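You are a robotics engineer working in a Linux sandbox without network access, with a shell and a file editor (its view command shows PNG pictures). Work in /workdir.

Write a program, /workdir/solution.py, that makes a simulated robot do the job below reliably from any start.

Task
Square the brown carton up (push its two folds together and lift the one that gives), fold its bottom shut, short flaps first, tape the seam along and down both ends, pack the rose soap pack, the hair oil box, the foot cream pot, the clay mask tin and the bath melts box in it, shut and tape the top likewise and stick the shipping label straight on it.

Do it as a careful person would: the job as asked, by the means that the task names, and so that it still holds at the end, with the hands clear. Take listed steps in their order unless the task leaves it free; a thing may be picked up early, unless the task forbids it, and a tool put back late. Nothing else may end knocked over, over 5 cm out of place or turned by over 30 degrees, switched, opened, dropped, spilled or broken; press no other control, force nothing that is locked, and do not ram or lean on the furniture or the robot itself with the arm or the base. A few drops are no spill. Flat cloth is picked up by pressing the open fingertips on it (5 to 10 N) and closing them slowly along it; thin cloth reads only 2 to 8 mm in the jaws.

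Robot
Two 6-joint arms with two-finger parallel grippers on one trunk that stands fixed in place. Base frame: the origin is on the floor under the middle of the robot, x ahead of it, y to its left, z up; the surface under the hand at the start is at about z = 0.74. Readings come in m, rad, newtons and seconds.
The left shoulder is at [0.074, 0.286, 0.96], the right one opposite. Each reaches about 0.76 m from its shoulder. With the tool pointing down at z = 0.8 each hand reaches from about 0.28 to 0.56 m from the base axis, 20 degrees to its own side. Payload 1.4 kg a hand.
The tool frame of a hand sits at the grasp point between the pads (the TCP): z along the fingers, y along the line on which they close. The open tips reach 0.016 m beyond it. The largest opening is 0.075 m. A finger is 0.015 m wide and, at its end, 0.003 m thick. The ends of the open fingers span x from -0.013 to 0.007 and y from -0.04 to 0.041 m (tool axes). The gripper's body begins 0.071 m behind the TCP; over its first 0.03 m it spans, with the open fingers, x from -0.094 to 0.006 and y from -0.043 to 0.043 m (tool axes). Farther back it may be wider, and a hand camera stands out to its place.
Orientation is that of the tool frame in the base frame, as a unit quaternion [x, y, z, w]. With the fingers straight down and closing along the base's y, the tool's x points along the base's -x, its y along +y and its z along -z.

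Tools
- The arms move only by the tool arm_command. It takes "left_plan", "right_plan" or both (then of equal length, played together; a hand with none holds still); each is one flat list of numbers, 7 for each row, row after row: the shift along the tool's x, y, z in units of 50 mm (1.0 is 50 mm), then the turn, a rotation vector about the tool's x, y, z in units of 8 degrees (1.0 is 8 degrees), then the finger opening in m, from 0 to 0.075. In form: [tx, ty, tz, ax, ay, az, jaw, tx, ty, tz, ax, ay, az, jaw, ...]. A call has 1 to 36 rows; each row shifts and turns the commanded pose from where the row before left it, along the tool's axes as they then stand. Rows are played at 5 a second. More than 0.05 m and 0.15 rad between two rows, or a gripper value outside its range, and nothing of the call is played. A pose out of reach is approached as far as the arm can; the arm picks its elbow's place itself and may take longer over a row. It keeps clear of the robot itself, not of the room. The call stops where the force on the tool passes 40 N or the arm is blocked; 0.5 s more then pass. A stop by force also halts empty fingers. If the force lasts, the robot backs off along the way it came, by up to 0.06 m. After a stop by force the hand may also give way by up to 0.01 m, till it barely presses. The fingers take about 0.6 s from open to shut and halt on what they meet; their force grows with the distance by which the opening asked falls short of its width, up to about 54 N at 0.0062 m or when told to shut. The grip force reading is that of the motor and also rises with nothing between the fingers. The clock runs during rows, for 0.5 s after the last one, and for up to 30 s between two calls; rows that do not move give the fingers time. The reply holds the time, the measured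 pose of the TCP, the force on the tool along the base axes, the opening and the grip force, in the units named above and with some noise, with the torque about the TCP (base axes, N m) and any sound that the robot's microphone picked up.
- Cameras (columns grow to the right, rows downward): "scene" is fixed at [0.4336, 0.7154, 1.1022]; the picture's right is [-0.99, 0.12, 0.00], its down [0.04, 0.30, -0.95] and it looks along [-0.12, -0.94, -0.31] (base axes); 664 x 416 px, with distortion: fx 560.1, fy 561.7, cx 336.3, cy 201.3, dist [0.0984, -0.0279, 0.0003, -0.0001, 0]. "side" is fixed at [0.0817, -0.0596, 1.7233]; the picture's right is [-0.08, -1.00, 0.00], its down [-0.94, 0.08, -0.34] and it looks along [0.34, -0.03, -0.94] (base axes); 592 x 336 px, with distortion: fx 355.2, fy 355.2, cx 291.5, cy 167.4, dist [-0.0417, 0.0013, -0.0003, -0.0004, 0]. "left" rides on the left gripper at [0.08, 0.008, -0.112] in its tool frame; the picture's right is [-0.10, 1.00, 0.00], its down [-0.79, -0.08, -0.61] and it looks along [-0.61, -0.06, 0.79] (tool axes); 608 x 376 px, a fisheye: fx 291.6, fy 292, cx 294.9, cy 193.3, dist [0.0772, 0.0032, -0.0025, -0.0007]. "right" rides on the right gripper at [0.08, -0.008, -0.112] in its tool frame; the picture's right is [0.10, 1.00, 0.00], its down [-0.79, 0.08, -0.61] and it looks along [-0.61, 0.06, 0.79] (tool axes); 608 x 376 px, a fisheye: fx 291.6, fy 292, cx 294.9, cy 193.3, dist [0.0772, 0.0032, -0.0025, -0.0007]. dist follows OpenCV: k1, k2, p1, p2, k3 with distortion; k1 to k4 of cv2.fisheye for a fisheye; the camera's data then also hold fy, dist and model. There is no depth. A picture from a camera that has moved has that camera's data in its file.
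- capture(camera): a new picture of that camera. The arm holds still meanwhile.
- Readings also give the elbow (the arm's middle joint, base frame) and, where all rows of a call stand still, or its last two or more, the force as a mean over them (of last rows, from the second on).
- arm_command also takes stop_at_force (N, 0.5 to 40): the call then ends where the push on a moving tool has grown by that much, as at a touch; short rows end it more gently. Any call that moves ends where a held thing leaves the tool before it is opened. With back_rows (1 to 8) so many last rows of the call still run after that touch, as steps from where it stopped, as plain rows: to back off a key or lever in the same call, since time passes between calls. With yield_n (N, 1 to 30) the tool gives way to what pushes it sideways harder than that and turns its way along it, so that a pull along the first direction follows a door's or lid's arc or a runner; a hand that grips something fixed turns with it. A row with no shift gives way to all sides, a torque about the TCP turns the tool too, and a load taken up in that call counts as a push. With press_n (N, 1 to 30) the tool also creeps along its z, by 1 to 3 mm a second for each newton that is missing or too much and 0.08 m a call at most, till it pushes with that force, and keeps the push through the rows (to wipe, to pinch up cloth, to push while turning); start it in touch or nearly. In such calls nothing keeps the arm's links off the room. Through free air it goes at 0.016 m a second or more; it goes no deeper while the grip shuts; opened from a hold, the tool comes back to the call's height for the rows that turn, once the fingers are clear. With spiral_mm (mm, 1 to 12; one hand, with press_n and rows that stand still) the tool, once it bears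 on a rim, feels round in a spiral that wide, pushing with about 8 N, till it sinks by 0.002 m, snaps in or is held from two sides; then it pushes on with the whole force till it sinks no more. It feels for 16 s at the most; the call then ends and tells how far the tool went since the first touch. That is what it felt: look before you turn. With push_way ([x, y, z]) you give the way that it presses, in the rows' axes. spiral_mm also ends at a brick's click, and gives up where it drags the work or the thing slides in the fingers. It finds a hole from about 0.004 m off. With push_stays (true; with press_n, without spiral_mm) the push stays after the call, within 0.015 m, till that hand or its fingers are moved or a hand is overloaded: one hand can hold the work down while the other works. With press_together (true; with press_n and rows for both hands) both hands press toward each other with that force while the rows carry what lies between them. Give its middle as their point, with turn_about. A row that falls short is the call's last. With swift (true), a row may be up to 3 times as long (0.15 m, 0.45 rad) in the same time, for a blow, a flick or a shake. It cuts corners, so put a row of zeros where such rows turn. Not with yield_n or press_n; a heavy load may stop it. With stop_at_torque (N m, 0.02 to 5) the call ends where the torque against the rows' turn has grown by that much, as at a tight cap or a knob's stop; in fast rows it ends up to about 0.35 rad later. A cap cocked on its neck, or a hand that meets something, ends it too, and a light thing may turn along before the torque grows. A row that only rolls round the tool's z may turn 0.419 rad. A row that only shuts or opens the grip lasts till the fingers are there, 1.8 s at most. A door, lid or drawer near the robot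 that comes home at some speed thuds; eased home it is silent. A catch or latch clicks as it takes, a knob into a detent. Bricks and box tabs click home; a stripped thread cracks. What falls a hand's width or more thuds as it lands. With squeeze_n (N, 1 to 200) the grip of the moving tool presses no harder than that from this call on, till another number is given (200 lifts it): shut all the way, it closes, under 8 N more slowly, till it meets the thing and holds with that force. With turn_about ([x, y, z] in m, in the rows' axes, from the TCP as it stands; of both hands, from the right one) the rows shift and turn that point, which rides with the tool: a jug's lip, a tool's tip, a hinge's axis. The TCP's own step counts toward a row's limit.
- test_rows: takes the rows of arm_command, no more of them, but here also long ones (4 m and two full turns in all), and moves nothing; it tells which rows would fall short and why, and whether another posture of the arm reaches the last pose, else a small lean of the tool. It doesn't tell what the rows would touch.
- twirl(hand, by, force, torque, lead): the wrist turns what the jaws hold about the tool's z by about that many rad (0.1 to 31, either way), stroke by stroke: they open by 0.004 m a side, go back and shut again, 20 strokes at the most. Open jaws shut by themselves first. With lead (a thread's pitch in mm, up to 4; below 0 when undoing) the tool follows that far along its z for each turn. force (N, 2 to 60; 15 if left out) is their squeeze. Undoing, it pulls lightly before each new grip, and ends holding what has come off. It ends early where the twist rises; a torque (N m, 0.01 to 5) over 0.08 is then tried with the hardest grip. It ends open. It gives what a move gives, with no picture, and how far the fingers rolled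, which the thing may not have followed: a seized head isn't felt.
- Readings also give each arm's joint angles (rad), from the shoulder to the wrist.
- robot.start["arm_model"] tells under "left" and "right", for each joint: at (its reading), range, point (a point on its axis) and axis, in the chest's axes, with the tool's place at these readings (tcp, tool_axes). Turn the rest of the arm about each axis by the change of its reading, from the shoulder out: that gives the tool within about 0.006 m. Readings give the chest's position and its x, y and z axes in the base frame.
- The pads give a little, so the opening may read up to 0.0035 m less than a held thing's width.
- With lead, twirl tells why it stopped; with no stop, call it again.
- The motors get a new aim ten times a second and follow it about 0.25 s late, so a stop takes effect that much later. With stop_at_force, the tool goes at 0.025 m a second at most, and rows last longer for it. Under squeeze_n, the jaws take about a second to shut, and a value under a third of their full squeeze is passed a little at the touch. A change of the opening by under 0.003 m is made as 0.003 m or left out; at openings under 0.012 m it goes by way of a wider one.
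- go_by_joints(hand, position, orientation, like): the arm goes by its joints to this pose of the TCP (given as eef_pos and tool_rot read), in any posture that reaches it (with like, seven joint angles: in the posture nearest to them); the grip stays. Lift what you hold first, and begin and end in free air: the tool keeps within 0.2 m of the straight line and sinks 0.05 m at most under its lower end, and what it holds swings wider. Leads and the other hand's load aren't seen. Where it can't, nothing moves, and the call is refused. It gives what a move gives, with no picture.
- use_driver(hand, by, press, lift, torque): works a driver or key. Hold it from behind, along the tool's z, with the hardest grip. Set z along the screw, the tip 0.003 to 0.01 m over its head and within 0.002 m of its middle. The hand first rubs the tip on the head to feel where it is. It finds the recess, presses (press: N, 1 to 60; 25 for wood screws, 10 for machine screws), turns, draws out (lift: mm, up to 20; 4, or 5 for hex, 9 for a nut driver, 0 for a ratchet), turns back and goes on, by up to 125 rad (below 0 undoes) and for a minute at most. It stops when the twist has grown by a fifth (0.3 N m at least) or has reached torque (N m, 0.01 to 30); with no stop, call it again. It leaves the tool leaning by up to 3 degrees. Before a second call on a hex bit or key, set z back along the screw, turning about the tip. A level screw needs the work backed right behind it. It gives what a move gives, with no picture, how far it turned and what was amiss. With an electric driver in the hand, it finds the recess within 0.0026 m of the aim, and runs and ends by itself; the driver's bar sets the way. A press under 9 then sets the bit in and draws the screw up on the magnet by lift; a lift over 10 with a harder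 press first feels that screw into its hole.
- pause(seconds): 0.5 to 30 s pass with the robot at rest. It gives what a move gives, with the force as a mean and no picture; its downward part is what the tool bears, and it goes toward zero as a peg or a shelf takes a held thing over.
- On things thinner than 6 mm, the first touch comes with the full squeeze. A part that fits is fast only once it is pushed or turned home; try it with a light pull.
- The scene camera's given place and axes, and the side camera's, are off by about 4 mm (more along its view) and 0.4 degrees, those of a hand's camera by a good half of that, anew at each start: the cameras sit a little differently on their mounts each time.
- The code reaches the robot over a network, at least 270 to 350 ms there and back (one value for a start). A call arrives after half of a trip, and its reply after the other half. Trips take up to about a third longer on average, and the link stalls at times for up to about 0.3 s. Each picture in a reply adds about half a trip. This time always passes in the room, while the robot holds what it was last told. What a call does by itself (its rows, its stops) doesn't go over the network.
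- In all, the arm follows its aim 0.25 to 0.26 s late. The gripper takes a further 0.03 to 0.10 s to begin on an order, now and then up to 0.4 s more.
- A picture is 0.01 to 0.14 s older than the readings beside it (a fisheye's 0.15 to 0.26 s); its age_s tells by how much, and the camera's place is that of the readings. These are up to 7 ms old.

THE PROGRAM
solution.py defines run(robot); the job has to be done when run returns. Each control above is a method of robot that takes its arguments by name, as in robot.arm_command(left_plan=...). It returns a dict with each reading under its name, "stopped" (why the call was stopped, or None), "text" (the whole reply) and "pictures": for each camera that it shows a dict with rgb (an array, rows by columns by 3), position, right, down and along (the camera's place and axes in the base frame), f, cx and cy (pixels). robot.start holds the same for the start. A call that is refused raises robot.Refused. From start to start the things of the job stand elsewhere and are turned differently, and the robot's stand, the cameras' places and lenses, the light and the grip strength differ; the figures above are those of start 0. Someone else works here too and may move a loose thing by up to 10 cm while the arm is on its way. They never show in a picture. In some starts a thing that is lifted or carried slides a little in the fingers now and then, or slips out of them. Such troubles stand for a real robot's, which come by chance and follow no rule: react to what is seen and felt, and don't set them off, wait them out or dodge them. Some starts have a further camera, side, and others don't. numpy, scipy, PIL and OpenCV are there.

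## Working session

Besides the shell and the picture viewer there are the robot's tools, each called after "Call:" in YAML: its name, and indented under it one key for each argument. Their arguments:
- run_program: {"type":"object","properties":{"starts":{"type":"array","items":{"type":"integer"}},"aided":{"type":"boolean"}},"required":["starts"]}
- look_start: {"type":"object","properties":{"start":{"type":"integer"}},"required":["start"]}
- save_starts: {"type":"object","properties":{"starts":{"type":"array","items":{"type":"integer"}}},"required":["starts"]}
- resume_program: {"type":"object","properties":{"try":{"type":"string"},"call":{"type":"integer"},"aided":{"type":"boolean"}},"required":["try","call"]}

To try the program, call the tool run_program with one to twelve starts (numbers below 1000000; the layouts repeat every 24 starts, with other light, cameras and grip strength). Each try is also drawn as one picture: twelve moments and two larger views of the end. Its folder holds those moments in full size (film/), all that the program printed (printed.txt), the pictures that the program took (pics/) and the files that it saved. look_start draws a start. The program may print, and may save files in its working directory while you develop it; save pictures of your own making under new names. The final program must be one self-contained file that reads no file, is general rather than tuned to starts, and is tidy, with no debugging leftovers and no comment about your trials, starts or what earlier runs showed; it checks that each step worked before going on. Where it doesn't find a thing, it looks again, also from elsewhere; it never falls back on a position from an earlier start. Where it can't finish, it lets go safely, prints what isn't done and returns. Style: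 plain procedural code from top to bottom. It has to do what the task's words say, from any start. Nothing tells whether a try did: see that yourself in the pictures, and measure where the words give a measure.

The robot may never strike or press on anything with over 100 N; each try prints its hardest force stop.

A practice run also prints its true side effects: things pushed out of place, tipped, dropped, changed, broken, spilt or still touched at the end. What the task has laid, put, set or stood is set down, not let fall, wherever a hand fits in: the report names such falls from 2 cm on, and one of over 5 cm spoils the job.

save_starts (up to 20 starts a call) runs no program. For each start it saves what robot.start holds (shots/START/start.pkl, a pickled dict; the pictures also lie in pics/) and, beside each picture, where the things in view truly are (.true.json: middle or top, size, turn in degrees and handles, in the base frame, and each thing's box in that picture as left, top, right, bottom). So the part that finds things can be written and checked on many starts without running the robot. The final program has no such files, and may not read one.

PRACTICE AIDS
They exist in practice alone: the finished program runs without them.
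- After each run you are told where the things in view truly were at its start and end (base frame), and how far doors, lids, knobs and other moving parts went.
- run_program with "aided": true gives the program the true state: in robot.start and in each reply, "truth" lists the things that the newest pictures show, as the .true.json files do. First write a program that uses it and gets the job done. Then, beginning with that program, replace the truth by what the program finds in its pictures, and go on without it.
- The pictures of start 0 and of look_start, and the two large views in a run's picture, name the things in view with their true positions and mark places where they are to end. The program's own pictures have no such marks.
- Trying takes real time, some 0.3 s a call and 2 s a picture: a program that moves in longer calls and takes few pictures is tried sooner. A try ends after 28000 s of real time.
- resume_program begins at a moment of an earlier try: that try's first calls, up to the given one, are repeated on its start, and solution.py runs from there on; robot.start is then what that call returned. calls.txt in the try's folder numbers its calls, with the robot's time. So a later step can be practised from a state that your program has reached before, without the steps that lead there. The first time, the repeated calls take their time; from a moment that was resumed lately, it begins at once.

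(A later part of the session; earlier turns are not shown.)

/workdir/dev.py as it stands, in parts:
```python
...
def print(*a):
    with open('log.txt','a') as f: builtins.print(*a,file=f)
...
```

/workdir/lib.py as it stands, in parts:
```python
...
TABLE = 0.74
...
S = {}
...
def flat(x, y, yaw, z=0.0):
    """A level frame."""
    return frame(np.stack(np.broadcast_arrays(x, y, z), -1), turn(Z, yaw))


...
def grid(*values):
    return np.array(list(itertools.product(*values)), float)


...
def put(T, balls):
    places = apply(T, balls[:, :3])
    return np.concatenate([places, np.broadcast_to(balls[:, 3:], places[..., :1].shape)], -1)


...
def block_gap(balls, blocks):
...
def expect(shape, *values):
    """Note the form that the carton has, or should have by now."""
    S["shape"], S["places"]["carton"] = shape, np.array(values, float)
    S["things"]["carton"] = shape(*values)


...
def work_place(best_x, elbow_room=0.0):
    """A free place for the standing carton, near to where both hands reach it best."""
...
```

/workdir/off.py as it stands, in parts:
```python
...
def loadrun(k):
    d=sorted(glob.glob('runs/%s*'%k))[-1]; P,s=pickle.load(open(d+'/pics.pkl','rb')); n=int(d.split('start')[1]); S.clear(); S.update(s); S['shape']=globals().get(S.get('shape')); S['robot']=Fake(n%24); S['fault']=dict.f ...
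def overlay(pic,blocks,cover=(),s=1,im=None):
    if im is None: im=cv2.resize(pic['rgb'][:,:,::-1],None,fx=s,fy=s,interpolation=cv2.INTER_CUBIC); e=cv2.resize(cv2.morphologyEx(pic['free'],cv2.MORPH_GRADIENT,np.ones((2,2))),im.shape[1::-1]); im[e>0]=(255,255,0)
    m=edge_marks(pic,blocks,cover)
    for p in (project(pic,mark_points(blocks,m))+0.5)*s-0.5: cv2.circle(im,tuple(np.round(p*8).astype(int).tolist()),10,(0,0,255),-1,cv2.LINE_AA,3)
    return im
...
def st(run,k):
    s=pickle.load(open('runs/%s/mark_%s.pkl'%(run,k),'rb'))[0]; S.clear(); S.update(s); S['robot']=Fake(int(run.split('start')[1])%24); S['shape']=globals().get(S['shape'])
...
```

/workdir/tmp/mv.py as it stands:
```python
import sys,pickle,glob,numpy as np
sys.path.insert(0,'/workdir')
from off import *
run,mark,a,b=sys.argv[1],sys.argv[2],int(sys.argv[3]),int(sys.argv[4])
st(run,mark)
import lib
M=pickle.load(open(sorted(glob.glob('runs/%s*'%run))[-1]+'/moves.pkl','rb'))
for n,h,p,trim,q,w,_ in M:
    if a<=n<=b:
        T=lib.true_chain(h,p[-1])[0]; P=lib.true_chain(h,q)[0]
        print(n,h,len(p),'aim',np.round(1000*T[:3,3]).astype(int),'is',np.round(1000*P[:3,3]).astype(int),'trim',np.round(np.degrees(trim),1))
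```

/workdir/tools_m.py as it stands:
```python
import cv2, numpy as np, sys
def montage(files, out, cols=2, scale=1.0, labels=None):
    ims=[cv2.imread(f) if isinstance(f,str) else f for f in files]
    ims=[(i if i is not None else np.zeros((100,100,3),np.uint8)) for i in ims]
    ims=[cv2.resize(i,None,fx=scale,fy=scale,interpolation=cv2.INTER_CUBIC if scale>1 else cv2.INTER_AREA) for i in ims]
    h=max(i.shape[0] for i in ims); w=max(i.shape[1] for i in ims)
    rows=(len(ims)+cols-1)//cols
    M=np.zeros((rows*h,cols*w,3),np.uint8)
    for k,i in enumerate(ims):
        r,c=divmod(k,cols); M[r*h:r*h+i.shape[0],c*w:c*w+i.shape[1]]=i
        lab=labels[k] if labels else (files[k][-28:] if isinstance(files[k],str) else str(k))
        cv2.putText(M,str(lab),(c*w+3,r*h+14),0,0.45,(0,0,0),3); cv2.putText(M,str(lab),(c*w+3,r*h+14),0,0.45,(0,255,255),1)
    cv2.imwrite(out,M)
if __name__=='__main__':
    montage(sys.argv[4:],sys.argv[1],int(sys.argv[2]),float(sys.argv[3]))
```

View /workdir/tmp/a.png

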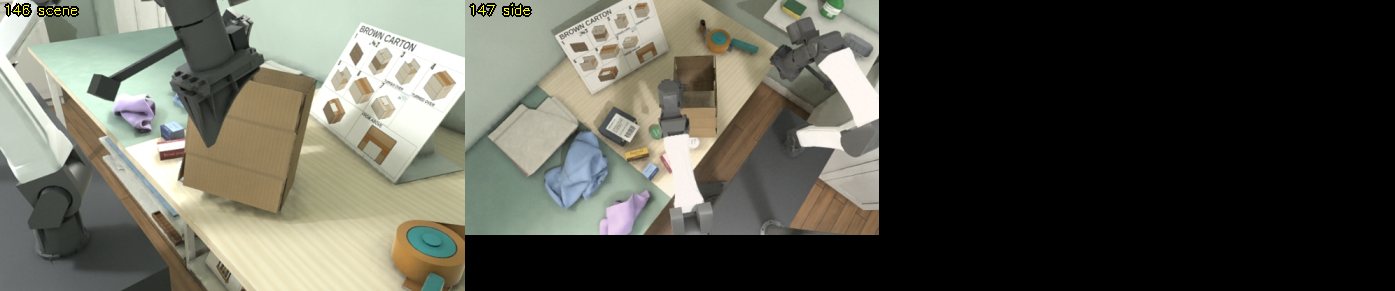

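```bash
cd /workdir; cat src/p9c_shut.py; grep -v "roll \|calibrate\|held \|choose" runs/113_start95/log.txt | awk "/^== 2 /{p=1} p" | cut -c1-170 | head -50; cat sh2.py
```

```text
# ------------------------------------------------------------ shutting the flaps

NEAR, RIGHT, FAR, LEFT = range(4)


def hinge(k):
    """The middle of an upper flap's hinge, and the way in which it shuts."""
    u, v = axes()
    inward = (v, -u, -v, u)[k]
    out = (HALF_WIDTH, HALF_LENGTH)[k % 2] + BOARD / 2
    return at(0, 0, hinge_height() - 0.004 * (k % 2)) - out * inward, inward


def on_flap(hand, k, angle, reach, R, spot=(0, 0), push=0, aside=0 * X):
    """The fingers' end on the outer face of an upper flap that is folded by an angle."""
    middle, inward = hinge(k)
    normal = cos(angle) * inward - sin(angle) * Z
    point = middle + aside + reach * (sin(angle) * inward + cos(angle) * Z) - 0.003 * normal
    return reaching(hand, point, R, spot, push * normal)


def from_left(lean):
    u = axes()[0]
    return pointing(sin(lean) * u - cos(lean) * Z, -u)


def from_near(lean):
    v = axes()[1]
    return pointing(sin(lean) * v - cos(lean) * Z, -v)


def short_flap_grip(k, angle, rise=0.0, shift=0.0):
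    """The right fingers on the top of a short flap that is folded by an angle."""
    middle = hinge(k)[0] + shift * axes()[0]
    T = reaching("right", middle + (0.042 + rise) * Z, from_near(26))
    return turned(T, middle, axes()[1], angle if k == LEFT else -angle)


def left_folder(angle, reach, push=0):
    lean, x = np.interp(angle, [30, 90], [45, 31]), np.interp(angle, [22, 67], [-0.008, 0.007])
    return on_flap("left", LEFT, angle, reach, from_left(lean), (x, 0), push)


def right_folder(angle, reach, push=0):
    return on_flap("right", RIGHT, angle, reach, from_near(10), (0, 0), push, 0.005 * axes()[1])


def long_flap_grip(k, angle, back=0.0):
    rise = 90 + (angle if k == NEAR else -angle)
    slant = 30 if S["lower"][0] else 15
    if S["lower"][0] and k == NEAR:
        slant = np.interp(S["places"]["carton"][0], [0.37, 0.41], [44, 30])
    return flap_grip(hinge(k)[0], S["places"]["carton"][2], rise, slant, -0.095, 0.047, back)


def across_short_flaps(rise=0.0, t=-0.008, s=-0.055, out=20):
    """The right fingers lying over both short flaps."""
    u = axes()[0]
    R = turn(u, out) @ pointing(-sin(35) * u - cos(35) * Z, -u)
    t -= 0.5 * rise * np.tan(np.radians(out))
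    return reaching("right", at(s, t, hinge_height() - 0.002 + rise), R, (-0.008, 0))


def presser(k, rise, push=0):
    """The shut right fingers over a long flap."""
    point = at(0.02, 0.032 if k == FAR else -0.032, hinge_height() + 0.003 + rise)
    return reaching("right", point, from_near(12), push=-push * Z)


def astride_seam(rise, down=0, s=-0.08):
    """The open left fingertips on both long flaps."""
    point = at(s, 0, hinge_height() + 0.002 + rise)
    return reaching("left", point, from_left(55), (0.007, 0), -down * Z)


def flap_angles():
    return S["places"]["carton"][4:]


def see_flaps(hands, **ranges):
    """Look at the carton after some flaps were folded to within ranges of angles."""
    values = S["places"]["carton"].copy()
    scan = [(4 + WALLS.index(name), range(low, high + 1, 8)) for name, (low, high) in ranges.items()]
    for k, choices in scan:
        values[k] = np.median(choices)
    expect(standing, *values)
    see_carton(*hands, scan=scan)


def fold_short_flaps():
    """Both hands fold the short flaps in, each pushing against the other."""
    def hovers():
        return {"left": left_folder(flap_angles()[LEFT] - 12, 0.125),
                "right": right_folder(flap_angles()[RIGHT] - 12, 0.125)}

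    approach(hovers, 0.0)
    arcs = [np.linspace(flap_angles()[k] - 22, 75, 9) for k in (LEFT, RIGHT)]
    move(left_folder(arcs[0][0], 0.085), right_folder(arcs[1][0], 0.085))
    move([left_folder(angle, 0.06, 3) for angle in arcs[0][1:]],
         [right_folder(angle, 0.06, 3) for angle in arcs[1][1:]], step=0.015)
    crease_short_flaps()


def crease_short_flaps():
    """Bend both short flaps well past level, so that they stay low."""
    move([left_folder(angle, 0.05, 4) for angle in (90, 105, 122)],
         [right_folder(angle, 0.05, 4) for angle in (90, 105, 125)], step=0.015)
    #D show("deep"); tru()
    wait(10)
    move([left_folder(90, 0.05), left_folder(45, 0.07), left_folder(5, 0.12)],
         [right_folder(90, 0.05), right_folder(45, 0.08), right_folder(25, 0.13)])
    see_flaps(HANDS, left=(-3, 85), right=(-3, 85))
    if min(flap_angles()[[LEFT, RIGHT]]) < 40:
        raise Failed("the short flaps are not folded")


def press_down(k):
    """The right hand takes a half shut long flap over from the left one and shuts it."""
    go("right", presser(k, 0.045))
    move(right=presser(k, 0.024, 4), step=0.01)
    grip("left", 0.01)
    move(left=long_flap_grip(k, 62, 0.06))
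    move(right=presser(k, 0, 10), step=0.01)


def grip_long_flap(k):
    for _ in range(3):
        approach(lambda: {"left": long_flap_grip(k, flap_angles()[k], 0.07)}, 0.04)
        go("left", long_flap_grip(k, flap_angles()[k]))
        grip("left", 0.0)
        if width("left") > 0.0012:
            return
        let_flap_go()
    raise Failed("a long flap cannot be gripped")


def bring_back():
    """Draw the standing carton back to its work place, if it has got away from there."""
    if S["shape"] is standing and flap_angles()[FAR] < 65 and astray():
        park("right")
        grip_long_flap(FAR)
        values = S["places"]["carton"]
        go("left", flat(*S["work place"]) @ inverse(flat(*values[:3])) @ S["aim"]["left"], step=0.012)
        expect(standing, *S["work place"], *values[3:])
        let_flap_go()
        see_carton("left")


def fold_far_flap():
    """The left hand folds the far flap, while the right one keeps the short flaps down."""
    grip_long_flap(FAR)
    move(left=long_flap_grip(FAR, -8))
    travel("right", across_short_flaps(0.09, -0.003, -0.025, 8), 0.0, exact=False)
    go("right", across_short_flaps(0.05, -0.003, out=8))
    move(right=across_short_flaps(0, -0.003, out=8), step=0.015)
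    settle("right")
    #D show("chord"); tru()
    move([long_flap_grip(FAR, 20), long_flap_grip(FAR, 45)],
         [across_short_flaps(0, -0.005, out=12), across_short_flaps()])
    move(right=[across_short_flaps(0.03, -0.012), across_short_flaps(0.095, -0.012, -0.035, 35)])
    move(left=long_flap_grip(FAR, 62))
    move(right=presser(FAR, 0.08))
    press_down(FAR)


def fold_long_flaps():
    if flap_angles()[FAR] < 30:
        fold_far_flap()
    else:
        travel("right", presser(FAR, 0.08), 0.0)
        move(right=presser(FAR, 0, 10), step=0.01)
    see_flaps(("left",), far=(90, 90), left=(90, 90), right=(90, 90))
    grip_long_flap(NEAR)
    move(left=[long_flap_grip(NEAR, angle) for angle in np.linspace(flap_angles()[NEAR], 62, 5)])
    move(right=[presser(FAR, 0.075), presser(NEAR, 0.075)])
    press_down(NEAR)
    wait(5)
    move(right=presser(NEAR, 0.1))
    see_flaps(HANDS, near=(3, 67), far=(3, 67))
    if min(flap_angles()[[NEAR, FAR]]) < 30:
        raise Failed("the long flaps are not folded")


def see_shut(*hands):
    """Look at the carton whose flaps should all lie shut. Tells whether it has moved."""
    expect(standing, *S["places"]["carton"][:4], 90, 90, 90, 90)
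    has_moved = see_carton(*hands)
    expect(standing, *S["places"]["carton"][:4], 90, 90, 90, 90)
    return has_moved


def tape_shows(pics):
    """Whether a picture has a band on the shut seam that is more orange than the flaps beside it."""
    spots = grid(np.linspace(-0.085, 0.085, 12), [-0.045, -0.012, 0.045, 0.012], [hinge_height() + 0.002])
    for pic in pics:
        pixels, seen = in_view(pic, apply(flat(*S["places"]["carton"][:3], TABLE), spots))
        card, tape = (pic["tone"][pixels] @ [0, 1, 1]).reshape(12, 2, 2).T
        if (seen.reshape(12, 4).all(1) & (tape - card > 0.15).all(0)).sum() >= 6:
            return True
    return False


def hold_seam():
    for _ in range(2):
        travel("left", astride_seam(0.07, s=-0.1), 0.07, exact=False)
        go("left", astride_seam(0.062))
        move(left=[astride_seam(0.005, 2), astride_seam(0, 7), astride_seam(0, 18)], step=0.012)
        #D show("astride"); tru()
        see_flaps(("right",), near=(43, 91), far=(43, 91))
        if min(flap_angles()[[NEAR, FAR]]) > 75 or tape_shows(snaps("right")):
            return expect(standing, *S["places"]["carton"][:4], 90, 90, 90, 90)
        move(left=[astride_seam(0.01), astride_seam(0.07)])
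    raise Failed("the long flaps do not stay down")


def grip_short_flap(k):
    approach(lambda: {"right": short_flap_grip(k, flap_angles()[k], 0.07)}, 0.05)
    go("right", short_flap_grip(k, flap_angles()[k]))
    grip("right", 0.0)


def bend_short_flap(k, first):
    """Bend the gripped flap in. A push on an unbent flap would fold the carton flat again."""
    move(right=[short_flap_grip(k, angle) for angle in np.linspace(first, 56, 5)[1:]], step=0.012)
    #D show("bent"); tru()
    wait(3)
    move(right=[short_flap_grip(k, angle) for angle in (44, 32)], step=0.012)
    grip("right", 0.03)
    move(right=short_flap_grip(k, 28, 0.07))
    see_flaps(("right",), **{WALLS[k]: (3, 43)})


def square_by_flaps():
    """With the far flap in the left hand, bring the right wall to a right angle."""
    x, y, yaw, shear, *upper = S["places"]["carton"]
    skew = HALF_WIDTH * cos(shear)
    expect(standing, *at(skew, 0, 0)[:2], yaw, 90, *upper)
    move(right=short_flap_grip(RIGHT, 0, 0, 0.7 * skew), step=0.008)
    go("right", short_flap_grip(RIGHT, 0))
    move(right=[short_flap_grip(RIGHT, angle) for angle in (11, 22)], step=0.008)
    #D show("begun"); tru()
    let_flap_go()
    park("left")


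def fold_first_short_flaps():
    if S["shape"] is lying:
        stand_up(*work_place(0.38))
        grip_short_flap(RIGHT)
        square_by_flaps()
        bend_short_flap(RIGHT, 22)
    for k in (RIGHT, LEFT):
        if flap_angles()[k] < 15:
            grip_short_flap(k)
            bend_short_flap(k, flap_angles()[k])
    fold_short_flaps()


== 2 at call 132 t=346 square the carton up
travel right 2 corners 10 rows
travel left 4 corners 32 rows
   seen [   0.528   -0.227 -106.552   92.701] 0.78 err 0 4 yaw 0.4 sh 92
[142] pinch t=374 | l 453 -156 922 F 0 -1 0 w3.3 | r 241 -421 1032 F 1 0 0 w0.0
   UNREACHABLE left [39. 61. 14. 52. 66. -7.] -0.05
part 1
[143] hanging t=380 | l 521 -122 1019 F 4 -3 -1 w3.3 | r 241 -421 1032 F 0 -1 0 w0.0
[145] down t=383 | l 508 -147 976 F 4 -2 10 w3.3 | r 241 -421 1032 F 0 0 1 w0.0
   seen [  0.463  -0.224 -55.236  92.751   6.522  -3.978  -6.928   0.022] 0.27 err 4 3 yaw -1.2 sh 89 bB=5
   searched [  0.463  -0.224 -55.236  92.751   6.522  -3.978  -6.928   0.022] 0.27 err 4 3 yaw -1.2 sh 89 bB=5
travel right 2 corners 8 rows
travel right 2 corners 8 rows
   seen [  0.459  -0.223 -56.181  90.481   8.272  -8.644  -8.226   3.424] 0.28 err -1 4 yaw -2.2 sh 89 bB=5
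   searched [  0.459  -0.223 -56.181  90.481   8.272  -8.644  -8.226   3.424] 0.28 err -1 4 yaw -2.2 sh 89 bB=5
travel right 2 corners 7 rows
travel right 2 corners 7 rows
   seen [  0.46   -0.223 -56.043  91.387   7.881  -5.864  -7.343   3.246] 0.27 err 0 2 yaw -3.0 sh 89 bB=5
   searched [  0.453  -0.225 -55.801  87.303  10.021 -10.169  -5.366  10.73 ] 0.28 err -7 0 yaw -2.8 sh 89 bB=5
TROUBLE [154] the carton has not stood up
travel left 2 corners 25 rows
   seen [   0.561   -0.23  -111.129   92.354] 0.13 err 182 -42 yaw -60.1 sh 87
   searched [   0.412   -0.154 -139.697   90.468] 0.30 err 33 34 yaw -88.7 sh 87
travel left 2 corners 23 rows
travel left 2 corners 23 rows
travel right 2 corners 9 rows
travel right 2 corners 9 rows
   seen [   0.551   -0.236 -104.156   87.181] 0.10 err 187 -11 yaw -62.2 sh 72
   searched [   0.445   -0.246 -131.788   81.204] 0.17 err 81 -21 yaw -89.8 sh 72
travel left 2 corners 21 rows
travel left 2 corners 21 rows
travel right 2 corners 8 rows
travel right 2 corners 8 rows
   seen [   0.513   -0.237 -114.455   96.371] 0.08 err 149 -12 yaw -72.5 sh 72
   searched [   0.458   -0.246 -137.205   84.046] 0.18 err 94 -21 yaw 84.8 sh 72
TROUBLE [171] the carton is not seen
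   seen [   0.512   -0.229 -109.713   96.485] 0.12 err 148 -4 yaw -67.7 sh 72
   searched [   0.409   -0.21  -133.603   94.98 ] 0.26 err 45 15 yaw 88.4 sh 72
travel left 2 corners 23 rows
travel left 2 corners 23 rows
travel right 2 corners 9 rows
travel right 2 corners 9 rows
   seen [   0.502   -0.229 -111.921   96.128] 0.09 err 124 -12 yaw -60.9 sh 72
   searched [   0.434   -0.233 -131.037   87.863] 0.16 err 56 -16 yaw -80.0 sh 72
travel left 2 corners 21 rows
travel left 2 corners 21 rows
travel right 2 corners 8 rows
travel right 2 corners 8 rows
   seen [   0.505   -0.231 -111.906   96.452] 0.08 err 127 -14 yaw -60.9 sh 72
   searched [  0.427  -0.214 -42.692 107.756] 0.12 err 49 3 yaw 8.3 sh 72
import sys,pickle,subprocess,numpy as np,os,glob
from tools_m import montage
a=sys.argv[1:]; d=sorted(glob.glob('runs/%s*'%a[0]))[-1] if a[0]!='-' else sorted(glob.glob('runs/*'))[-1]
P=pickle.load(open(d+'/pics.pkl','rb'))[0]; cols=int(a[1]); sc=float(a[2])
if len(a)>3:
    k=a[3].split(','); rng=[[int(v) for v in x.split('-')] for x in k if x[0].isdigit()]; nm=[x for x in k if not x[0].isdigit()]
    P=[p for p in P if (not nm or p['name'] in nm) and (not rng or any(r[0]<=p['n']<=r[-1] for r in rng))]
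print(len(P))
montage([np.clip(255*(p['rgb'][:,:,::-1]/255.)**0.85,0,255).astype(np.uint8) for p in P],'tmp/a.png',cols,sc,[p['tag'] for p in P])
```

```bash
cd /workdir; cat off.py | head -80; python3 sh2.py 113_start95 2 1.0 146-154; python3 tmp/mv.py 113_start95 10 140 146
```

```text
import sys,glob; sys.path[:0]=['/workdir','/workdir/tmp']
import lib; from lib import *; from fake import Fake; import model; from tools_m import montage
D['stdout']=1
def loadrun(k):
    d=sorted(glob.glob('runs/%s*'%k))[-1]; P,s=pickle.load(open(d+'/pics.pkl','rb')); n=int(d.split('start')[1]); S.clear(); S.update(s); S['shape']=globals().get(S.get('shape')); S['robot']=Fake(n%24); S['fault']=dict.fromkeys(HANDS,USUAL_FAULT) if k.startswith('045') else S['fault']; return [develop(p) for p in P],n
def overlay(pic,blocks,cover=(),s=1,im=None):
    if im is None: im=cv2.resize(pic['rgb'][:,:,::-1],None,fx=s,fy=s,interpolation=cv2.INTER_CUBIC); e=cv2.resize(cv2.morphologyEx(pic['free'],cv2.MORPH_GRADIENT,np.ones((2,2))),im.shape[1::-1]); im[e>0]=(255,255,0)
    m=edge_marks(pic,blocks,cover)
    for p in (project(pic,mark_points(blocks,m))+0.5)*s-0.5: cv2.circle(im,tuple(np.round(p*8).astype(int).tolist()),10,(0,0,255),-1,cv2.LINE_AA,3)
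    return im
def prep(n):
    P,s=pickle.load(open('tmp/prep%d.pkl'%n,'rb')); S.clear(); S.update(s); S['robot']=Fake(n%24); return P
def crops(pics,c,B,k,w=140,h=110,s=2,cover=()):
    sc=[in_view(p,c+grid([-.04,0,.04],[-.04,.04],[0]))[1].mean()**3/np.linalg.norm(p['eye']-c) for p in pics]; out=[]
    for i in np.argsort(sc)[::-1][:k]:
        p=pics[i]; x,y=project(p,c[None])[0].astype(int); x0=np.clip(x-w,0,p['rgb'].shape[1]-2*w); y0=np.clip(y-h,0,p['rgb'].shape[0]-2*h); out.append(overlay(p,B,cover,s=s)[s*y0:s*(y0+2*h),s*x0:s*(x0+2*w)])
    return out
def ortho(pics,z=TABLE,x=(0.1,0.95),y=(-0.8,0.6),r=0.0025):
    xs=np.arange(x[1],x[0],-r); ys=np.arange(y[1],y[0],-r); P=np.stack([*np.meshgrid(xs,ys,indexing='ij'),np.full((len(xs),len(ys)),z)],-1); st=[]
    for p in pics:
        (a,b),s=in_view(p,P); im=p['rgb'][a,b].astype(np.float32); im[~s]=np.nan; st.append(im)
    import warnings; warnings.simplefilter('ignore'); im=np.nan_to_num(np.nanmedian(st,0))[:,:,::-1].astype(np.uint8).copy()
    for v in np.arange(0.1,1,0.1): cv2.line(im,(0,int((x[1]-v)/r)),(12,int((x[1]-v)/r)),(0,0,255))
    return im
def st(run,k):
    s=pickle.load(open('runs/%s/mark_%s.pkl'%(run,k),'rb'))[0]; S.clear(); S.update(s); S['robot']=Fake(int(run.split('start')[1])%24); S['shape']=globals().get(S['shape'])
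def why(hand,P,opening):
    q,room=joints_for(hand,np.array(P)); B=arm_balls(hand,q,opening); T=P[0]
    return 'lean %d head %d room %s q %s %s'%(np.degrees(np.arccos(-T[2,2])),np.degrees(np.arctan2(T[1,2],T[0,2])),room.round(2),np.degrees(q[0]).round(),{n[:5]:g for n,b in S['things'].items() for g in [round(1000*float(block_gap(B,b).min()))] if g<25})
5Traceback (most recent call last):
  File "/workdir/tmp/mv.py", line 5, in <module>
    st(run,mark)
    ~~^^^^^^^^^^
  File "/workdir/off.py", line 26, in st
    s=pickle.load(open('runs/%s/mark_%s.pkl'%(run,k),'rb'))[0]; S.clear(); S.update(s); S['robot']=Fake(int(run.split('start')[1])%24); S['shape']=globals().get(S['shape'])
                  ~~~~^^^^^^^^^^^^^^^^^^^^^^^^^^^^^^^^^^^^
FileNotFoundError: [Errno 2] No such file or directory: 'runs/113_start95/mark_10.pkl'
```

View /workdir/tmp/a.png

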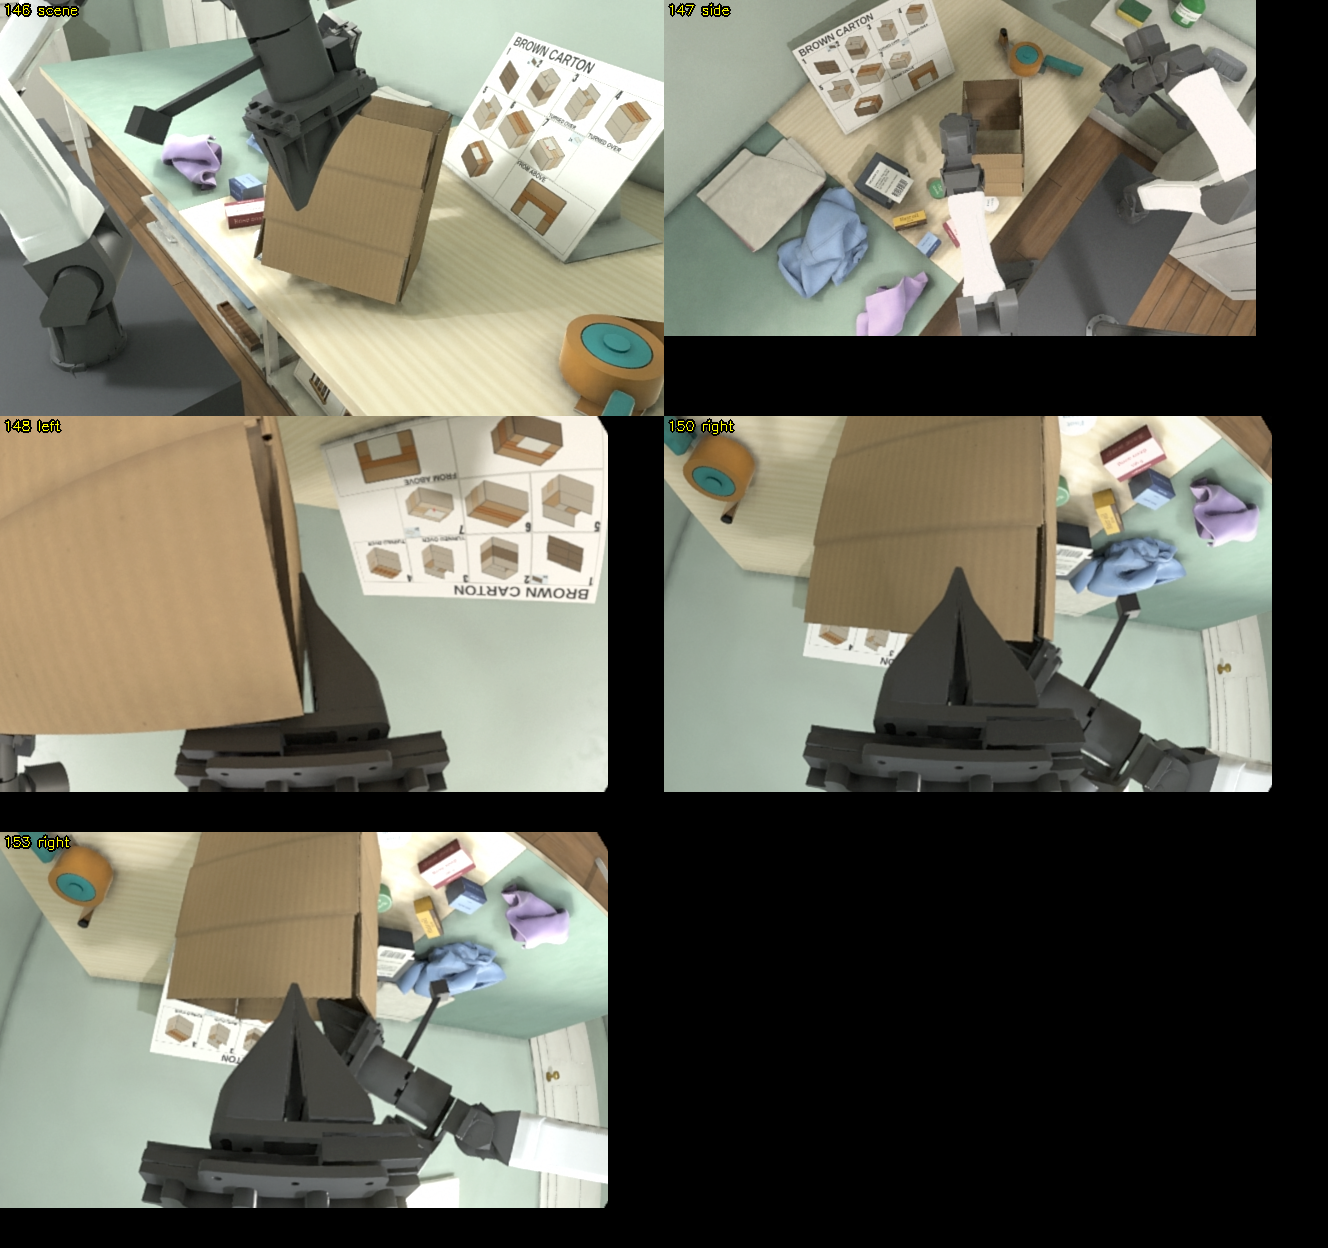

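```bash
cd /workdir; cat > tmp/c95.py <<'E'
from off import *
pics,n=loadrun('113_start95')
st('113_start95',2)
print({k:np.round(v,3) for k,v in S['places'].items()}, S['edge'])
wp=work_place(0.38); print(wp)
floor = grid(np.linspace(-0.11, 0.11, 9), np.linspace(-0.08, 0.08, 7), [TABLE + 0.02], [0])
balls = put(flat(*wp), floor)
for k,b in S['things'].items(): print(k, block_gap(balls,b).min())
expect(standing,*wp,92,0,0,0,0)
ims=[overlay(p,S['things']['carton'],s=2) for p in pics if p['n'] in (146,147)]
cv2.imwrite('tmp/a.png',np.vstack([ims[0][100:700,300:1100],ims[1][50:550,300:1100]]))
E
python3 tmp/c95.py 2>&1 || (cp tmp/c95.py c95.py; python3 c95.py; rm c95.py); python3 tmp/mv.py 113_start95 2 140 146; grep -i "true\|truth" runs/113_start95/log.txt | head -5; ls runs/113_start95/film
```

```text
{'carton': array([   0.527,   -0.23 , -106.476,   91.703]), 'card': array([  0.801,  -0.205, -16.458]), 'gun': array([ 0.689, -0.605, 17.434]), 'label': array([0.621, 0.034, 9.52 ]), 'rose soap pack': array([  0.392,   0.014, -18.992]), 'hair oil box': array([ 0.516,  0.075, 54.063]), 'foot cream pot': array([ 0.369, -0.107, -0.   ]), 'clay mask tin': array([ 0.514, -0.048,  0.   ]), 'bath melts box': array([ 0.43 ,  0.094, 90.   ])} 0.29200000000000015
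[  0.47  -0.22 -54.  ]
carton -0.0012706421193442099
card 0.17861830718062296
gun 0.19089600261722986
label 0.135309775235123
rose soap pack 0.07874723131802318
hair oil box 0.11624712121702169
foot cream pot 0.01737386537010415
clay mask tin 0.029806208721044263
bath melts box 0.15095299583011154
140 left 2 aim [ 450 -155  906] is [ 450 -155  900] trim [-0.1  0.5 -0.3  0.5  0.2  0.5]
141 left 2 aim [ 450 -155  917] is [ 451 -154  912] trim [-0.1  0.5 -0.3  0.5  0.2  0.5]
143 left 24 aim [ 521 -129 1035] is [ 521 -122 1019] trim [-0.1  0.5 -0.3  0.5  0.2  0.5]
144 left 1 aim [ 521 -129 1021] is [ 519 -121 1004] trim [-0.1  0.5 -0.3  0.5  0.2  0.5]
145 left 7 aim [ 506 -140  964] is [ 508 -147  976] trim [-0.1  0.5 -0.3  0.5  0.2  0.5]
00_0s.png
01_25s.png
02_72s.png
03_104s.png
04_135s.png
05_205s.png
06_263s.png
07_307s.png
08_381s.png
09_445s.png
10_608s.png
11_681s.png
```

View /workdir/tmp/a.png

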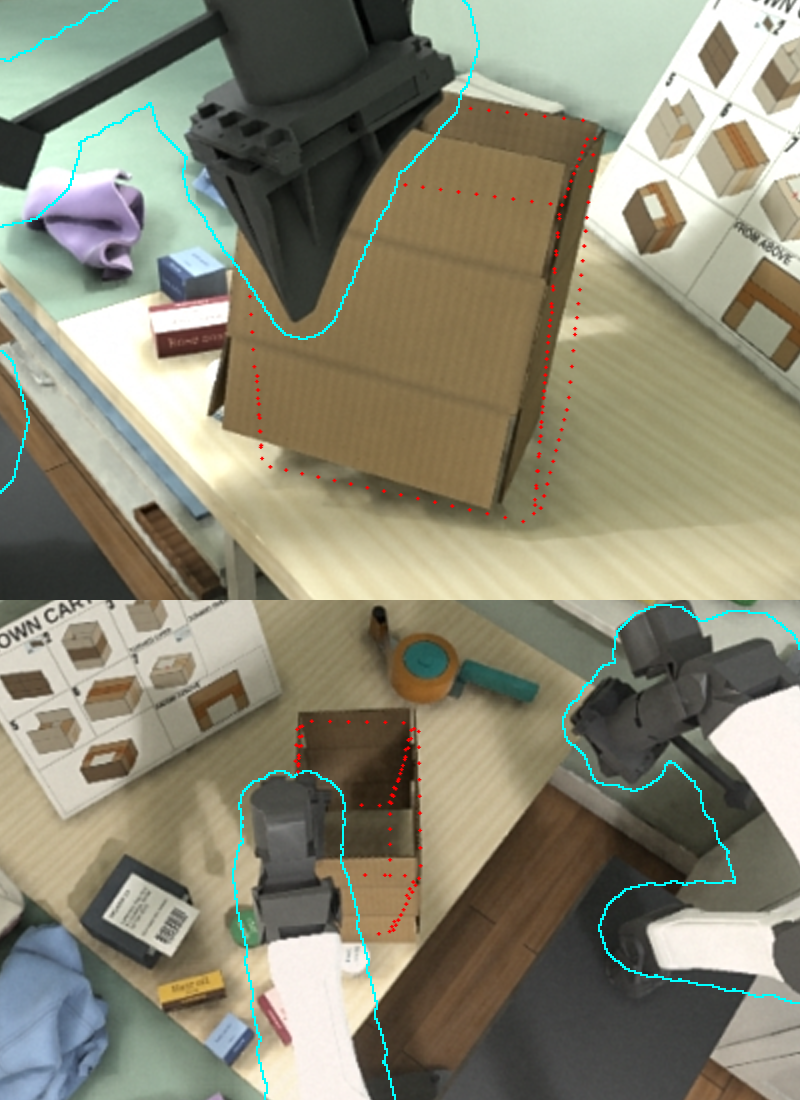

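```bash
cd /workdir; cat src/p9f_pack.py
```

```text
# ---------------------------------------------------------------------- packing

SLOTS = {"rose soap pack": (0.053, 0.031), "hair oil box": (-0.046, 0.038),
         "foot cream pot": (-0.065, -0.03), "clay mask tin": (-0.004, -0.028),
         "bath melts box": (0.061, -0.033)}
FLOOR = TABLE + 0.009


def spreader(k, angle, reach=0.055):
    """Shut fingers on the inner face of a short flap."""
    hand, R = ("left", from_left(24)) if k == LEFT else ("right", from_near(8))
    middle, inward = hinge(k)
    normal = cos(angle) * inward - sin(angle) * Z
    point = middle + reach * (sin(angle) * inward + cos(angle) * Z) + 0.003 * normal
    return reaching(hand, point, R, (0.007 * (k == LEFT), 0), -4 * (angle < 0) * normal)


def near_flap_grip(angle, reach=0.055):
    u, v = axes()
    along = cos(angle) * Z + sin(angle) * v
    return frame(hinge(NEAR)[0] + 0.04 * u + reach * along, pointing(-along, -u))


def spread_long_flaps():
    """With the far flap in the left hand, bend both long flaps outward."""
    def bend(*parts):
        move([turned(held, hinge(FAR)[0], axes()[0], -40 * part) for part in parts],
             [near_flap_grip(-16 * part) for part in parts], step=0.012)

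    held = turned(S["aim"]["left"], hinge(FAR)[0], axes()[0], -flap_angles()[FAR])
    travel("right", near_flap_grip(flap_angles()[NEAR], 0.12), 0.05, exact=False)
    go("right", near_flap_grip(flap_angles()[NEAR]))
    grip("right", 0.0)
    bend(0.33, 0.67, 1)
    #D show("long spread"); tru()
    wait(5)
    bend(0.55)
    grip("right", 0.03)
    move(right=near_flap_grip(-9, 0.13))
    let_flap_go()
    see_flaps(HANDS, near=(-16, 0), far=(-30, -6))


def spread_short_flaps():
    """Bend the short flaps outward, to make room for a hand in the carton."""
    approach(lambda: {"left": spreader(LEFT, 8, 0.12), "right": spreader(RIGHT, 8, 0.12)}, 0.0)
    move(spreader(LEFT, 15), spreader(RIGHT, 15))
    settle(*HANDS)
    move(*[[spreader(k, angle) for angle in range(0, -65, -16)] for k in (LEFT, RIGHT)], step=0.012)
    #D show("spread"); tru()
    wait(5)
    move(*[[spreader(k, -45), spreader(k, -15, 0.07), spreader(k, -10, 0.13)] for k in (LEFT, RIGHT)])
    see_flaps(HANDS, left=(-62, -14), right=(-62, -14))


def hold_of(name, spin, lean, short=0.0):
    """The hand on a good, in the good's frame: turned about it, leaning, and short of its middle."""
    height = GOODS[name][0][2]
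    low = max(0.3 * height, 0.008 + 0.008 * abs(sin(lean)), 0.033 + 0.085 * sin(lean) - 0.135 * cos(lean))
    tip = np.array([(0.62 * height - low) * np.tan(np.radians(lean)) - short, 0, low])
    return flat(0, 0, spin) @ tip_at(tip, pointing(sin(lean) * X - cos(lean) * Z, -X))


def spins_of(name):
    (length, _, _), is_round, _ = GOODS[name]
    return range(0, 360, 20 if is_round else 90 if length < 0.06 else 180)


def span_of(name, hold):
    """How wide a good is between the jaws."""
    (length, across, _), is_round, _ = GOODS[name]
    along, sideways = np.abs(hold[:2, 1])
    if is_round:
        return length
    return min(length * along + across * sideways, (across + 0.035 * along) / (sideways + 1e-6))


def squared(name, hold):
    """What a hold becomes when the shutting jaws turn the good square to them."""
    skew = 0 if GOODS[name][1] else wrap(heading(hold @ frame(R=turn(Z, 90))), 90)
    return flat(0, 0, -skew) @ hold


def good_balls(name, hold):
    (length, across, height), is_round, _ = GOODS[name]
    x, y = (length - height) / 2, (across - height) / 2
    middles = ring(0, 0, height / 2, x, y, 6) if is_round else grid([-x, 0, x], [-y, y], [height / 2])
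    return put(inverse(hold), np.c_[middles, np.full(6, height / 2)])


def hover(T, rise=0.06):
    return shifted(T, rise * Z - 0.3 * rise * T[..., :3, 2])


def taking_ease(hand, name, places, holds, opening=None):
    """How comfortably a hand takes a good from each place (x, y, yaw) with each hold."""
    poses = flat(*np.transpose(places), TABLE)[:, None] @ np.array(holds)
    poses = np.stack([poses, hover(poses)], -3)
    q, room = joints_for(hand, poses)
    score = 0.2 * room.min(-1)
    some = score > -0.01
    if some.any():
        opening = min(OPEN, GOODS[name][0][1] + 0.024) if opening is None else opening
        gaps = clearance(hand, q[some], opening, (name, "table", "arm")).min(-1)
        cameras = apply(poses[some][:, 0], [0.085, 0, -0.119])[:, 2] - 0.022 - TABLE
        body = block_gap(put(poses[some], hand_balls(opening and OPEN)), ROBOT_FRAME).min(-1) - 0.009
        score[some] = np.min([score[some], gaps, cameras, body], 0)
    return score


def in_slot(name, lean, rise=0.0):
    """The right hand with a good in the carton, leaning toward the nearer end and the nearer side."""
    s, t = SLOTS[name]
    T = flat(*at(s, t, 0)[:2], S["places"]["carton"][2], FLOOR + 0.005 + rise)
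    T = T @ frame(R=turn(X, 12 * np.sign(t)) @ turn(Z, 180 * (s < 0))) @ hold_of(name, 0, lean)
    return T if rise < 0.15 else reaching("right", apply(T, 0.016 * Z), T[:3, :3])


def slot_leans(name):
    """The least and the greatest lean with which the right hand fits in."""
    leans = np.arange(-12, 41, 4)
    poses = [[in_slot(name, lean, rise) for rise in (0.008, 0.04, 0.08, 0.11)] for lean in leans]
    score = ease("right", poses, GOODS[name][0][1] + 0.004, ("arm", "table", *GOODS)).min(1)
    return leans[score > min(0.004, score.max() - 0.002)][[0, -1]]


def holds_for(name, leans, spins=None):
    return [hold_of(name, spin, lean) for lean in leans for spin in spins or spins_of(name)]


def any_holds(name):
    """All holds on a good, the better ones first."""
    leans = 15, 0, 30, 40, 47, 54
    if GOODS[name][1]:
        return holds_for(name, leans)
    holds = [hold_of(name, spin + skew, lean, short) for skew in (0, 12, -12, 24, -24)
             for short in (0, 0.21 * GOODS[name][0][0]) for lean in leans for spin in spins_of(name)]
    return [hold for hold in holds if span_of(name, hold) < 0.066]


def best_ease(hand, name, holds):
    return taking_ease(hand, name, [S["places"][name]], holds).max()


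def free_spots(name, hands, leans):
    """Free places for a good, and how comfortably some hand could take it from there."""
    (length, across, _), is_round, _ = GOODS[name]
    spots = grid(np.arange(S["edge"] + 0.05, 0.6, 0.022), np.arange(min(0.23, S["left side"] - 0.03), -0.3, -0.022))
    radius = np.hypot(length, 0 if is_round else across) / 2
    balls = np.c_[spots, np.full((len(spots), 2), [TABLE + 0.03, radius])][:, None]
    margin = block_gap(balls, S["things"]["carton"])
    free = (block_gap(balls, all_but(name)) > 0.012) & (margin > 0.015)
    places = np.array([(*spot, yaw) for spot in spots[free] for yaw in range(0, 360, 30)]).reshape(-1, 3)
    holds = holds_for(name, leans, [0])
    rating = np.max([taking_ease(hand, name, places, holds).max(1) for hand in hands], 0)
    margin = np.minimum(0.35 * margin, 0.25 * (S["left side"] - spots[:, 1]))
    rating = np.minimum(rating, margin[free].repeat(12)).reshape(-1, *((12, 1) if is_round else (2, 6)))
    return places, np.broadcast_to(rating.max(1, keepdims=True), rating.shape).ravel()


def plan_shift(name, places, rating, holds, opening=None):
    """How comfortably a good can be brought to one of some rated places, and how: hand, hold, place."""
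    rating = np.minimum(rating, 0.02) - 0.005 * np.hypot(*(places - S["places"][name])[:, :2].T)
    best = (-1.0, None)
    for hand in HANDS:
        taking = taking_ease(hand, name, [S["places"][name]], holds, opening)[0].clip(max=0.018)
        taking -= 0.004 * np.arange(len(holds)) / len(holds)
        for k in np.argsort(-taking)[:10]:
            some = rating > best[0] + 0.001
            if taking[k] > best[0] + 0.001 and some.any():
                laid = squared(name, holds[k]) if opening is None else holds[k]
                score = np.minimum(taking_ease(hand, name, places[some], [laid], opening)[:, 0], rating[some])
                if min(score.max(), taking[k]) > best[0]:
                    best = min(score.max(), taking[k]), (hand, holds[k], places[some][score.argmax()])
    return best


def finger_holds(name, way):
    """Shut fingers that move a good along a way: from behind it, or nearly upright on its top."""
    top, way = GOODS[name][0][2], turn(Z, -S["places"][name][2]) @ unit(way)
    holds = []
    for behind, leans in ((True, (25, 45, 58, 68)), (False, (10, 28))):
        for roll, lean in grid((0, 60, -60), leans):
            R = turn(Z, np.arange(0, 360, 20)) @ pointing(sin(lean) * X - cos(lean) * Z, -X) @ turn(Z, roll)
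            if not behind:
                holds += list(tip_at((top + 0.005) * Z - 0.22 * GOODS[name][0][1] * way, R))
                continue
            spots = (top - 0.004) * Z - np.arange(0.022, 0.08, 0.003)[:, None, None] * way
            options = frame(spots - R @ [0, 0, 0.016 - 0.009 / cos(lean)], R)
            gaps = block_gap(put(options, hand_balls(0.0)[:30]), good_blocks(name, 0, 0, 0, 0))
            holds += list(options[(gaps > 0.001).argmax(0), range(len(R))])
    return holds


def plan_drag(name):
    """As plan_shift, for a fingertip that moves a good over the table to where it can be gripped."""
    here, best = S["places"][name], (-1.0, None)
    for way in ring(0, 0, 0, 1, 1, 16):
        ways = np.outer([0.035, 0.06, 0.09], way)
        passing = flat(*(here + np.linspace(0.4, 1, 4)[:, None, None] * ways).T, TABLE)
        free = block_gap(put(passing, good_balls(name, np.eye(4))), all_but(name)).min(1) > 0.004
        places = here + ways
        places = places[free & (places[:, 0] > S["edge"] + 0.05) & (places[:, 1] < S["left side"] - 0.02)]
        if len(places):
            rating = np.min([np.max([taking_ease(hand, name, places + off * X, any_holds(name)).max(1)
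                                     for hand in HANDS], 0) for off in (0, 0.012)], 0)
            if rating.max() > best[0]:
                best = max(best, plan_shift(name, places, rating, finger_holds(name, way), 0.0),
                           key=lambda each: each[0])
    return best


def plan_bringing(name, spots):
    """A shift of a good to one of some spots, or what makes room to grip it: ease, step and how."""
    score, how = plan_shift(name, *spots, any_holds(name))
    if score > 0.004 or max(best_ease(hand, name, any_holds(name)) for hand in HANDS) > 0.005:
        return score, shift_good, how
    dragged, way = plan_drag(name)
    beside = apply(inverse(flat(*S["places"]["label"])), S["places"][name] * [1, 1, 0])
    if max(score, dragged) < 0 and np.hypot(*beside[:2]) < 0.17 and "feeder pushed" not in S:
        return 0.0, push_feeder, [-np.sign(beside[1])]
    return (dragged, drag_good, way) if dragged > score + 0.002 else (score, shift_good, how)


def plan_gathering(name):
    """The step that a good needs now, if it would be hard to reach beside the open carton."""
    things, place = dict(S["things"]), S["places"]["carton"]
    S["lower"] = (90, 90, 90, 90)
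    first = standing(*work_place(0.38), 90, 0, 0, 0, 0)
    future = standing(*work_place(0.42, 0.08), 90, -8, -40, -22, -40)
    S["things"] = {key: things[key] for key in things if key not in GOODS} | {"carton": future}
    balls = put(flat(*S["places"][name], TABLE), good_balls(name, np.eye(4)))
    spots = None
    if (block_gap(balls, first + future + flat_carton(*place[:3])) < 0.008
            or max(best_ease(hand, name, any_holds(name)) for hand in HANDS) < 0.008):
        S["things"] = things | {"carton": first + future + flat_carton(*place[:3])}
        spots = free_spots(name, HANDS, (15, 35))
    S["things"], S["lower"] = things, (0, 0, 0, 0)
    return plan_bringing(name, spots) if spots else (0.0, None, None)


def packing_holds(name):
    least, most = slot_leans(name)
    return holds_for(name, (*np.linspace(least, most, 3)[[1, 0, 2]], most + 6, least - 6))


def plan_packing(name):
    """How comfortably a good can be taken for packing, and the step that it needs first."""
    best = best_ease("right", name, packing_holds(name)), None, None
    if best[0] < 0.008:
        other = plan_bringing(name, free_spots(name, ["right"], slot_leans(name)))
        if other[0] > best[0] + 0.002:
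            return other
    return best


def take_good(hand, name, holds):
    """Pick a good up with the best of some holds, and tell which."""
    chosen, needed = [], min(0.001, best_ease(hand, name, holds) - 0.005)

    def hovers():
        score = np.minimum(taking_ease(hand, name, [S["places"][name]], holds)[0], 0.012)
        if score.max() < needed:
            raise Failed("the %s has been moved to a tight place" % name)
        chosen[:] = [holds[np.argmax(score - 0.004 * np.arange(len(holds)) / len(holds))]]
        return {hand: hover(flat(*S["places"][name], TABLE) @ chosen[0], 0.07)}

    for _ in range(3):
        approach(hovers, OPEN, name)
        hovers()
        hold = chosen[0]
        T = flat(*S["places"][name], TABLE) @ hold
        travel(hand, hover(T, 0.045), min(OPEN, span_of(name, hold) + 0.024))
        go(hand, T, step=0.015)
        grip(hand, 0.0, 25)
        if min(abs(width(hand) + 0.001 - size) for size in GOODS[name][0]) < 0.006:
            del S["things"][name]
            hold = squared(name, hold)
            S["load"] = name, hand, hold
            carry(hand, good_balls(name, hold), 0.8)
            move(**{hand: hover(T, 0.07)})
            return hold
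        grip(hand, OPEN)
        move(**{hand: hover(T, 0.07)})
    raise Failed("the %s cannot be gripped" % name)


def set_down(hand, T, wider):
    """Lower what is held till it stands, near a pose, and open the fingers by some more."""
    go(hand, shifted(T, 0.012 * Z), step=0.015)
    for _ in range(2):
        if pose(hand)[2, 3] > T[2, 3] + 0.003:
            feel(hand, (T[2, 3] - 0.008 - pose(hand)[2, 3]) * Z, 8)
    #D log("   off", np.round(1000 * (pose(hand) - T)[:3, 3]))
    S["load"] = None
    carry(hand)
    grip(hand, min(OPEN, width(hand) + wider))


def lay_good(name, hand, hold, place):
    T = flat(*place, TABLE) @ hold
    travel(hand, hover(T, 0.06), exact=False)
    set_down(hand, T, 0.02)
    remember(name, place)
    move(**{hand: hover(T, 0.07)})


def shift_good(name, hand, hold, place):
    park(OTHER[hand])
    lay_good(name, hand, take_good(hand, name, [hold]), place)


def drag_good(name, hand, hold, place):
    way = place - S["places"][name]
    park(OTHER[hand])
    travel(hand, hover(flat(*S["places"][name], TABLE) @ hold), 0.0, exact=False)
    if see_thing(name, hand):
        return
    T = flat(*S["places"][name], TABLE) @ hold
    tip = apply(T, 0.016 * Z)
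    down = 8 * Z * (tip[2] > TABLE + GOODS[name][0][2])
    go(hand, shifted(T, 0.75e-3 * down))
    move(**{hand: [loaded(hand, T, -down, tip),
                   loaded(hand, shifted(T, way), 3 * unit(way) - down, tip + way)]}, step=0.008)
    #D show("dragged")
    move(**{hand: [shifted(T, 0.9 * way + 0.01 * Z), hover(shifted(T, 0.9 * way))]})
    remember(name, S["places"][name] + way)
    see_thing(name, hand)


def push_feeder(_, side):
    """Push the label feeder a little to its left (1) or right (-1), for room beside it."""
    def pushing(swing, lean, roll):
        T = flat(*S["places"]["label"], TABLE)
        way = T[:3, :3] @ turn(Z, side * swing)[:, 0]
        R = pointing(sin(lean) * way - cos(lean) * Z, -way) @ turn(Z, roll)
        return [tip_at(apply(T, [0.03, -side * away, up]), R) for away, up in ((0.095, 0.11), (0.085, 0.05))]

    S["feeder pushed"] = True
    hand = "right" if side > 0 else "left"
    park(OTHER[hand])
    how, room = choose(hand, pushing, grid([60, 90, 30], [45, 35, 60], [0, 40, -40]), 0.0, enough=0.008)
    if room > 0:
        above, beside = pushing(*how)
        travel(hand, above, 0.0)
        go(hand, beside)
        way = side * flat(*S["places"]["label"])[:3, 1]
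        move(**{hand: loaded(hand, shifted(beside, 0.046 * way), 2 * way, beside[:3, 3])}, step=0.006)
        move(**{hand: [beside, above]})
        remember("label", S["places"]["label"] + 0.028 * way)
        see_thing("label", hand)


def gather_goods():
    """Bring the goods that the standing carton would cut off to better places."""
    for name in sorted(GOODS, key=lambda name: -S["places"][name][0]):
        for _ in range(3):
            score, step, how = plan_gathering(name)
            #D step and log("gather", name, "%.3f" % score, step.__name__, how and (how[0], how[-1]))
            if not how or score < -0.005:
                break
            step(name, *how)
            if step is shift_good:
                break


def open_for_packing():
    if S["shape"] is lying:
        stand_up(*work_place(0.42, 0.08))
    else:
        grip_long_flap(FAR)
    spread_long_flaps()
    spread_short_flaps()


def fell_in(name):
    """Whether a good that was lost over the open carton is gone from the table."""
    s, t, _ = apply(inverse(flat(*S["places"]["carton"][:3])), S["places"][name] * [1, 1, 0])
    if abs(s) > HALF_LENGTH + 0.04 or abs(t) > HALF_WIDTH + 0.02:
        return False
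    try:
        see_thing(name)
    except Failed:
        del S["things"][name]
    return name not in S["things"]


def pack_good(name):
    if name not in S["things"] or fell_in(name):
        return
    for _ in range(4):
        score, step, how = plan_packing(name)
        #D log("pack", name, slot_leans(name), "%.3f" % score, how and (step.__name__, how[0], how[-1]))
        if score < -0.006:
            raise Failed("the %s is out of reach" % name)
        if not how:
            break
        step(name, *how)
    park("left")
    hold = take_good("right", name, packing_holds(name))
    lean = -np.degrees(np.arcsin(hold[2, 0]))
    lean = np.clip(lean, *slot_leans(name))
    travel("right", in_slot(name, lean, 0.19), exact=False)
    see_carton("right")
    go("right", in_slot(name, lean, 0.18))
    go("right", [in_slot(name, lean, rise) for rise in (0.11, 0.055)])
    T = in_slot(name, lean)
    if width("right") < 0.02:
        raise Slipped("the %s has left the fingers" % name)
    set_down("right", T, 0.008)
    move(right=[shifted(T, -0.035 * T[:3, 2]), *[in_slot(name, lean, rise) for rise in (0.07, 0.11, 0.18)]])
    #D tru("right"); log("     good", good_truth(name))
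```

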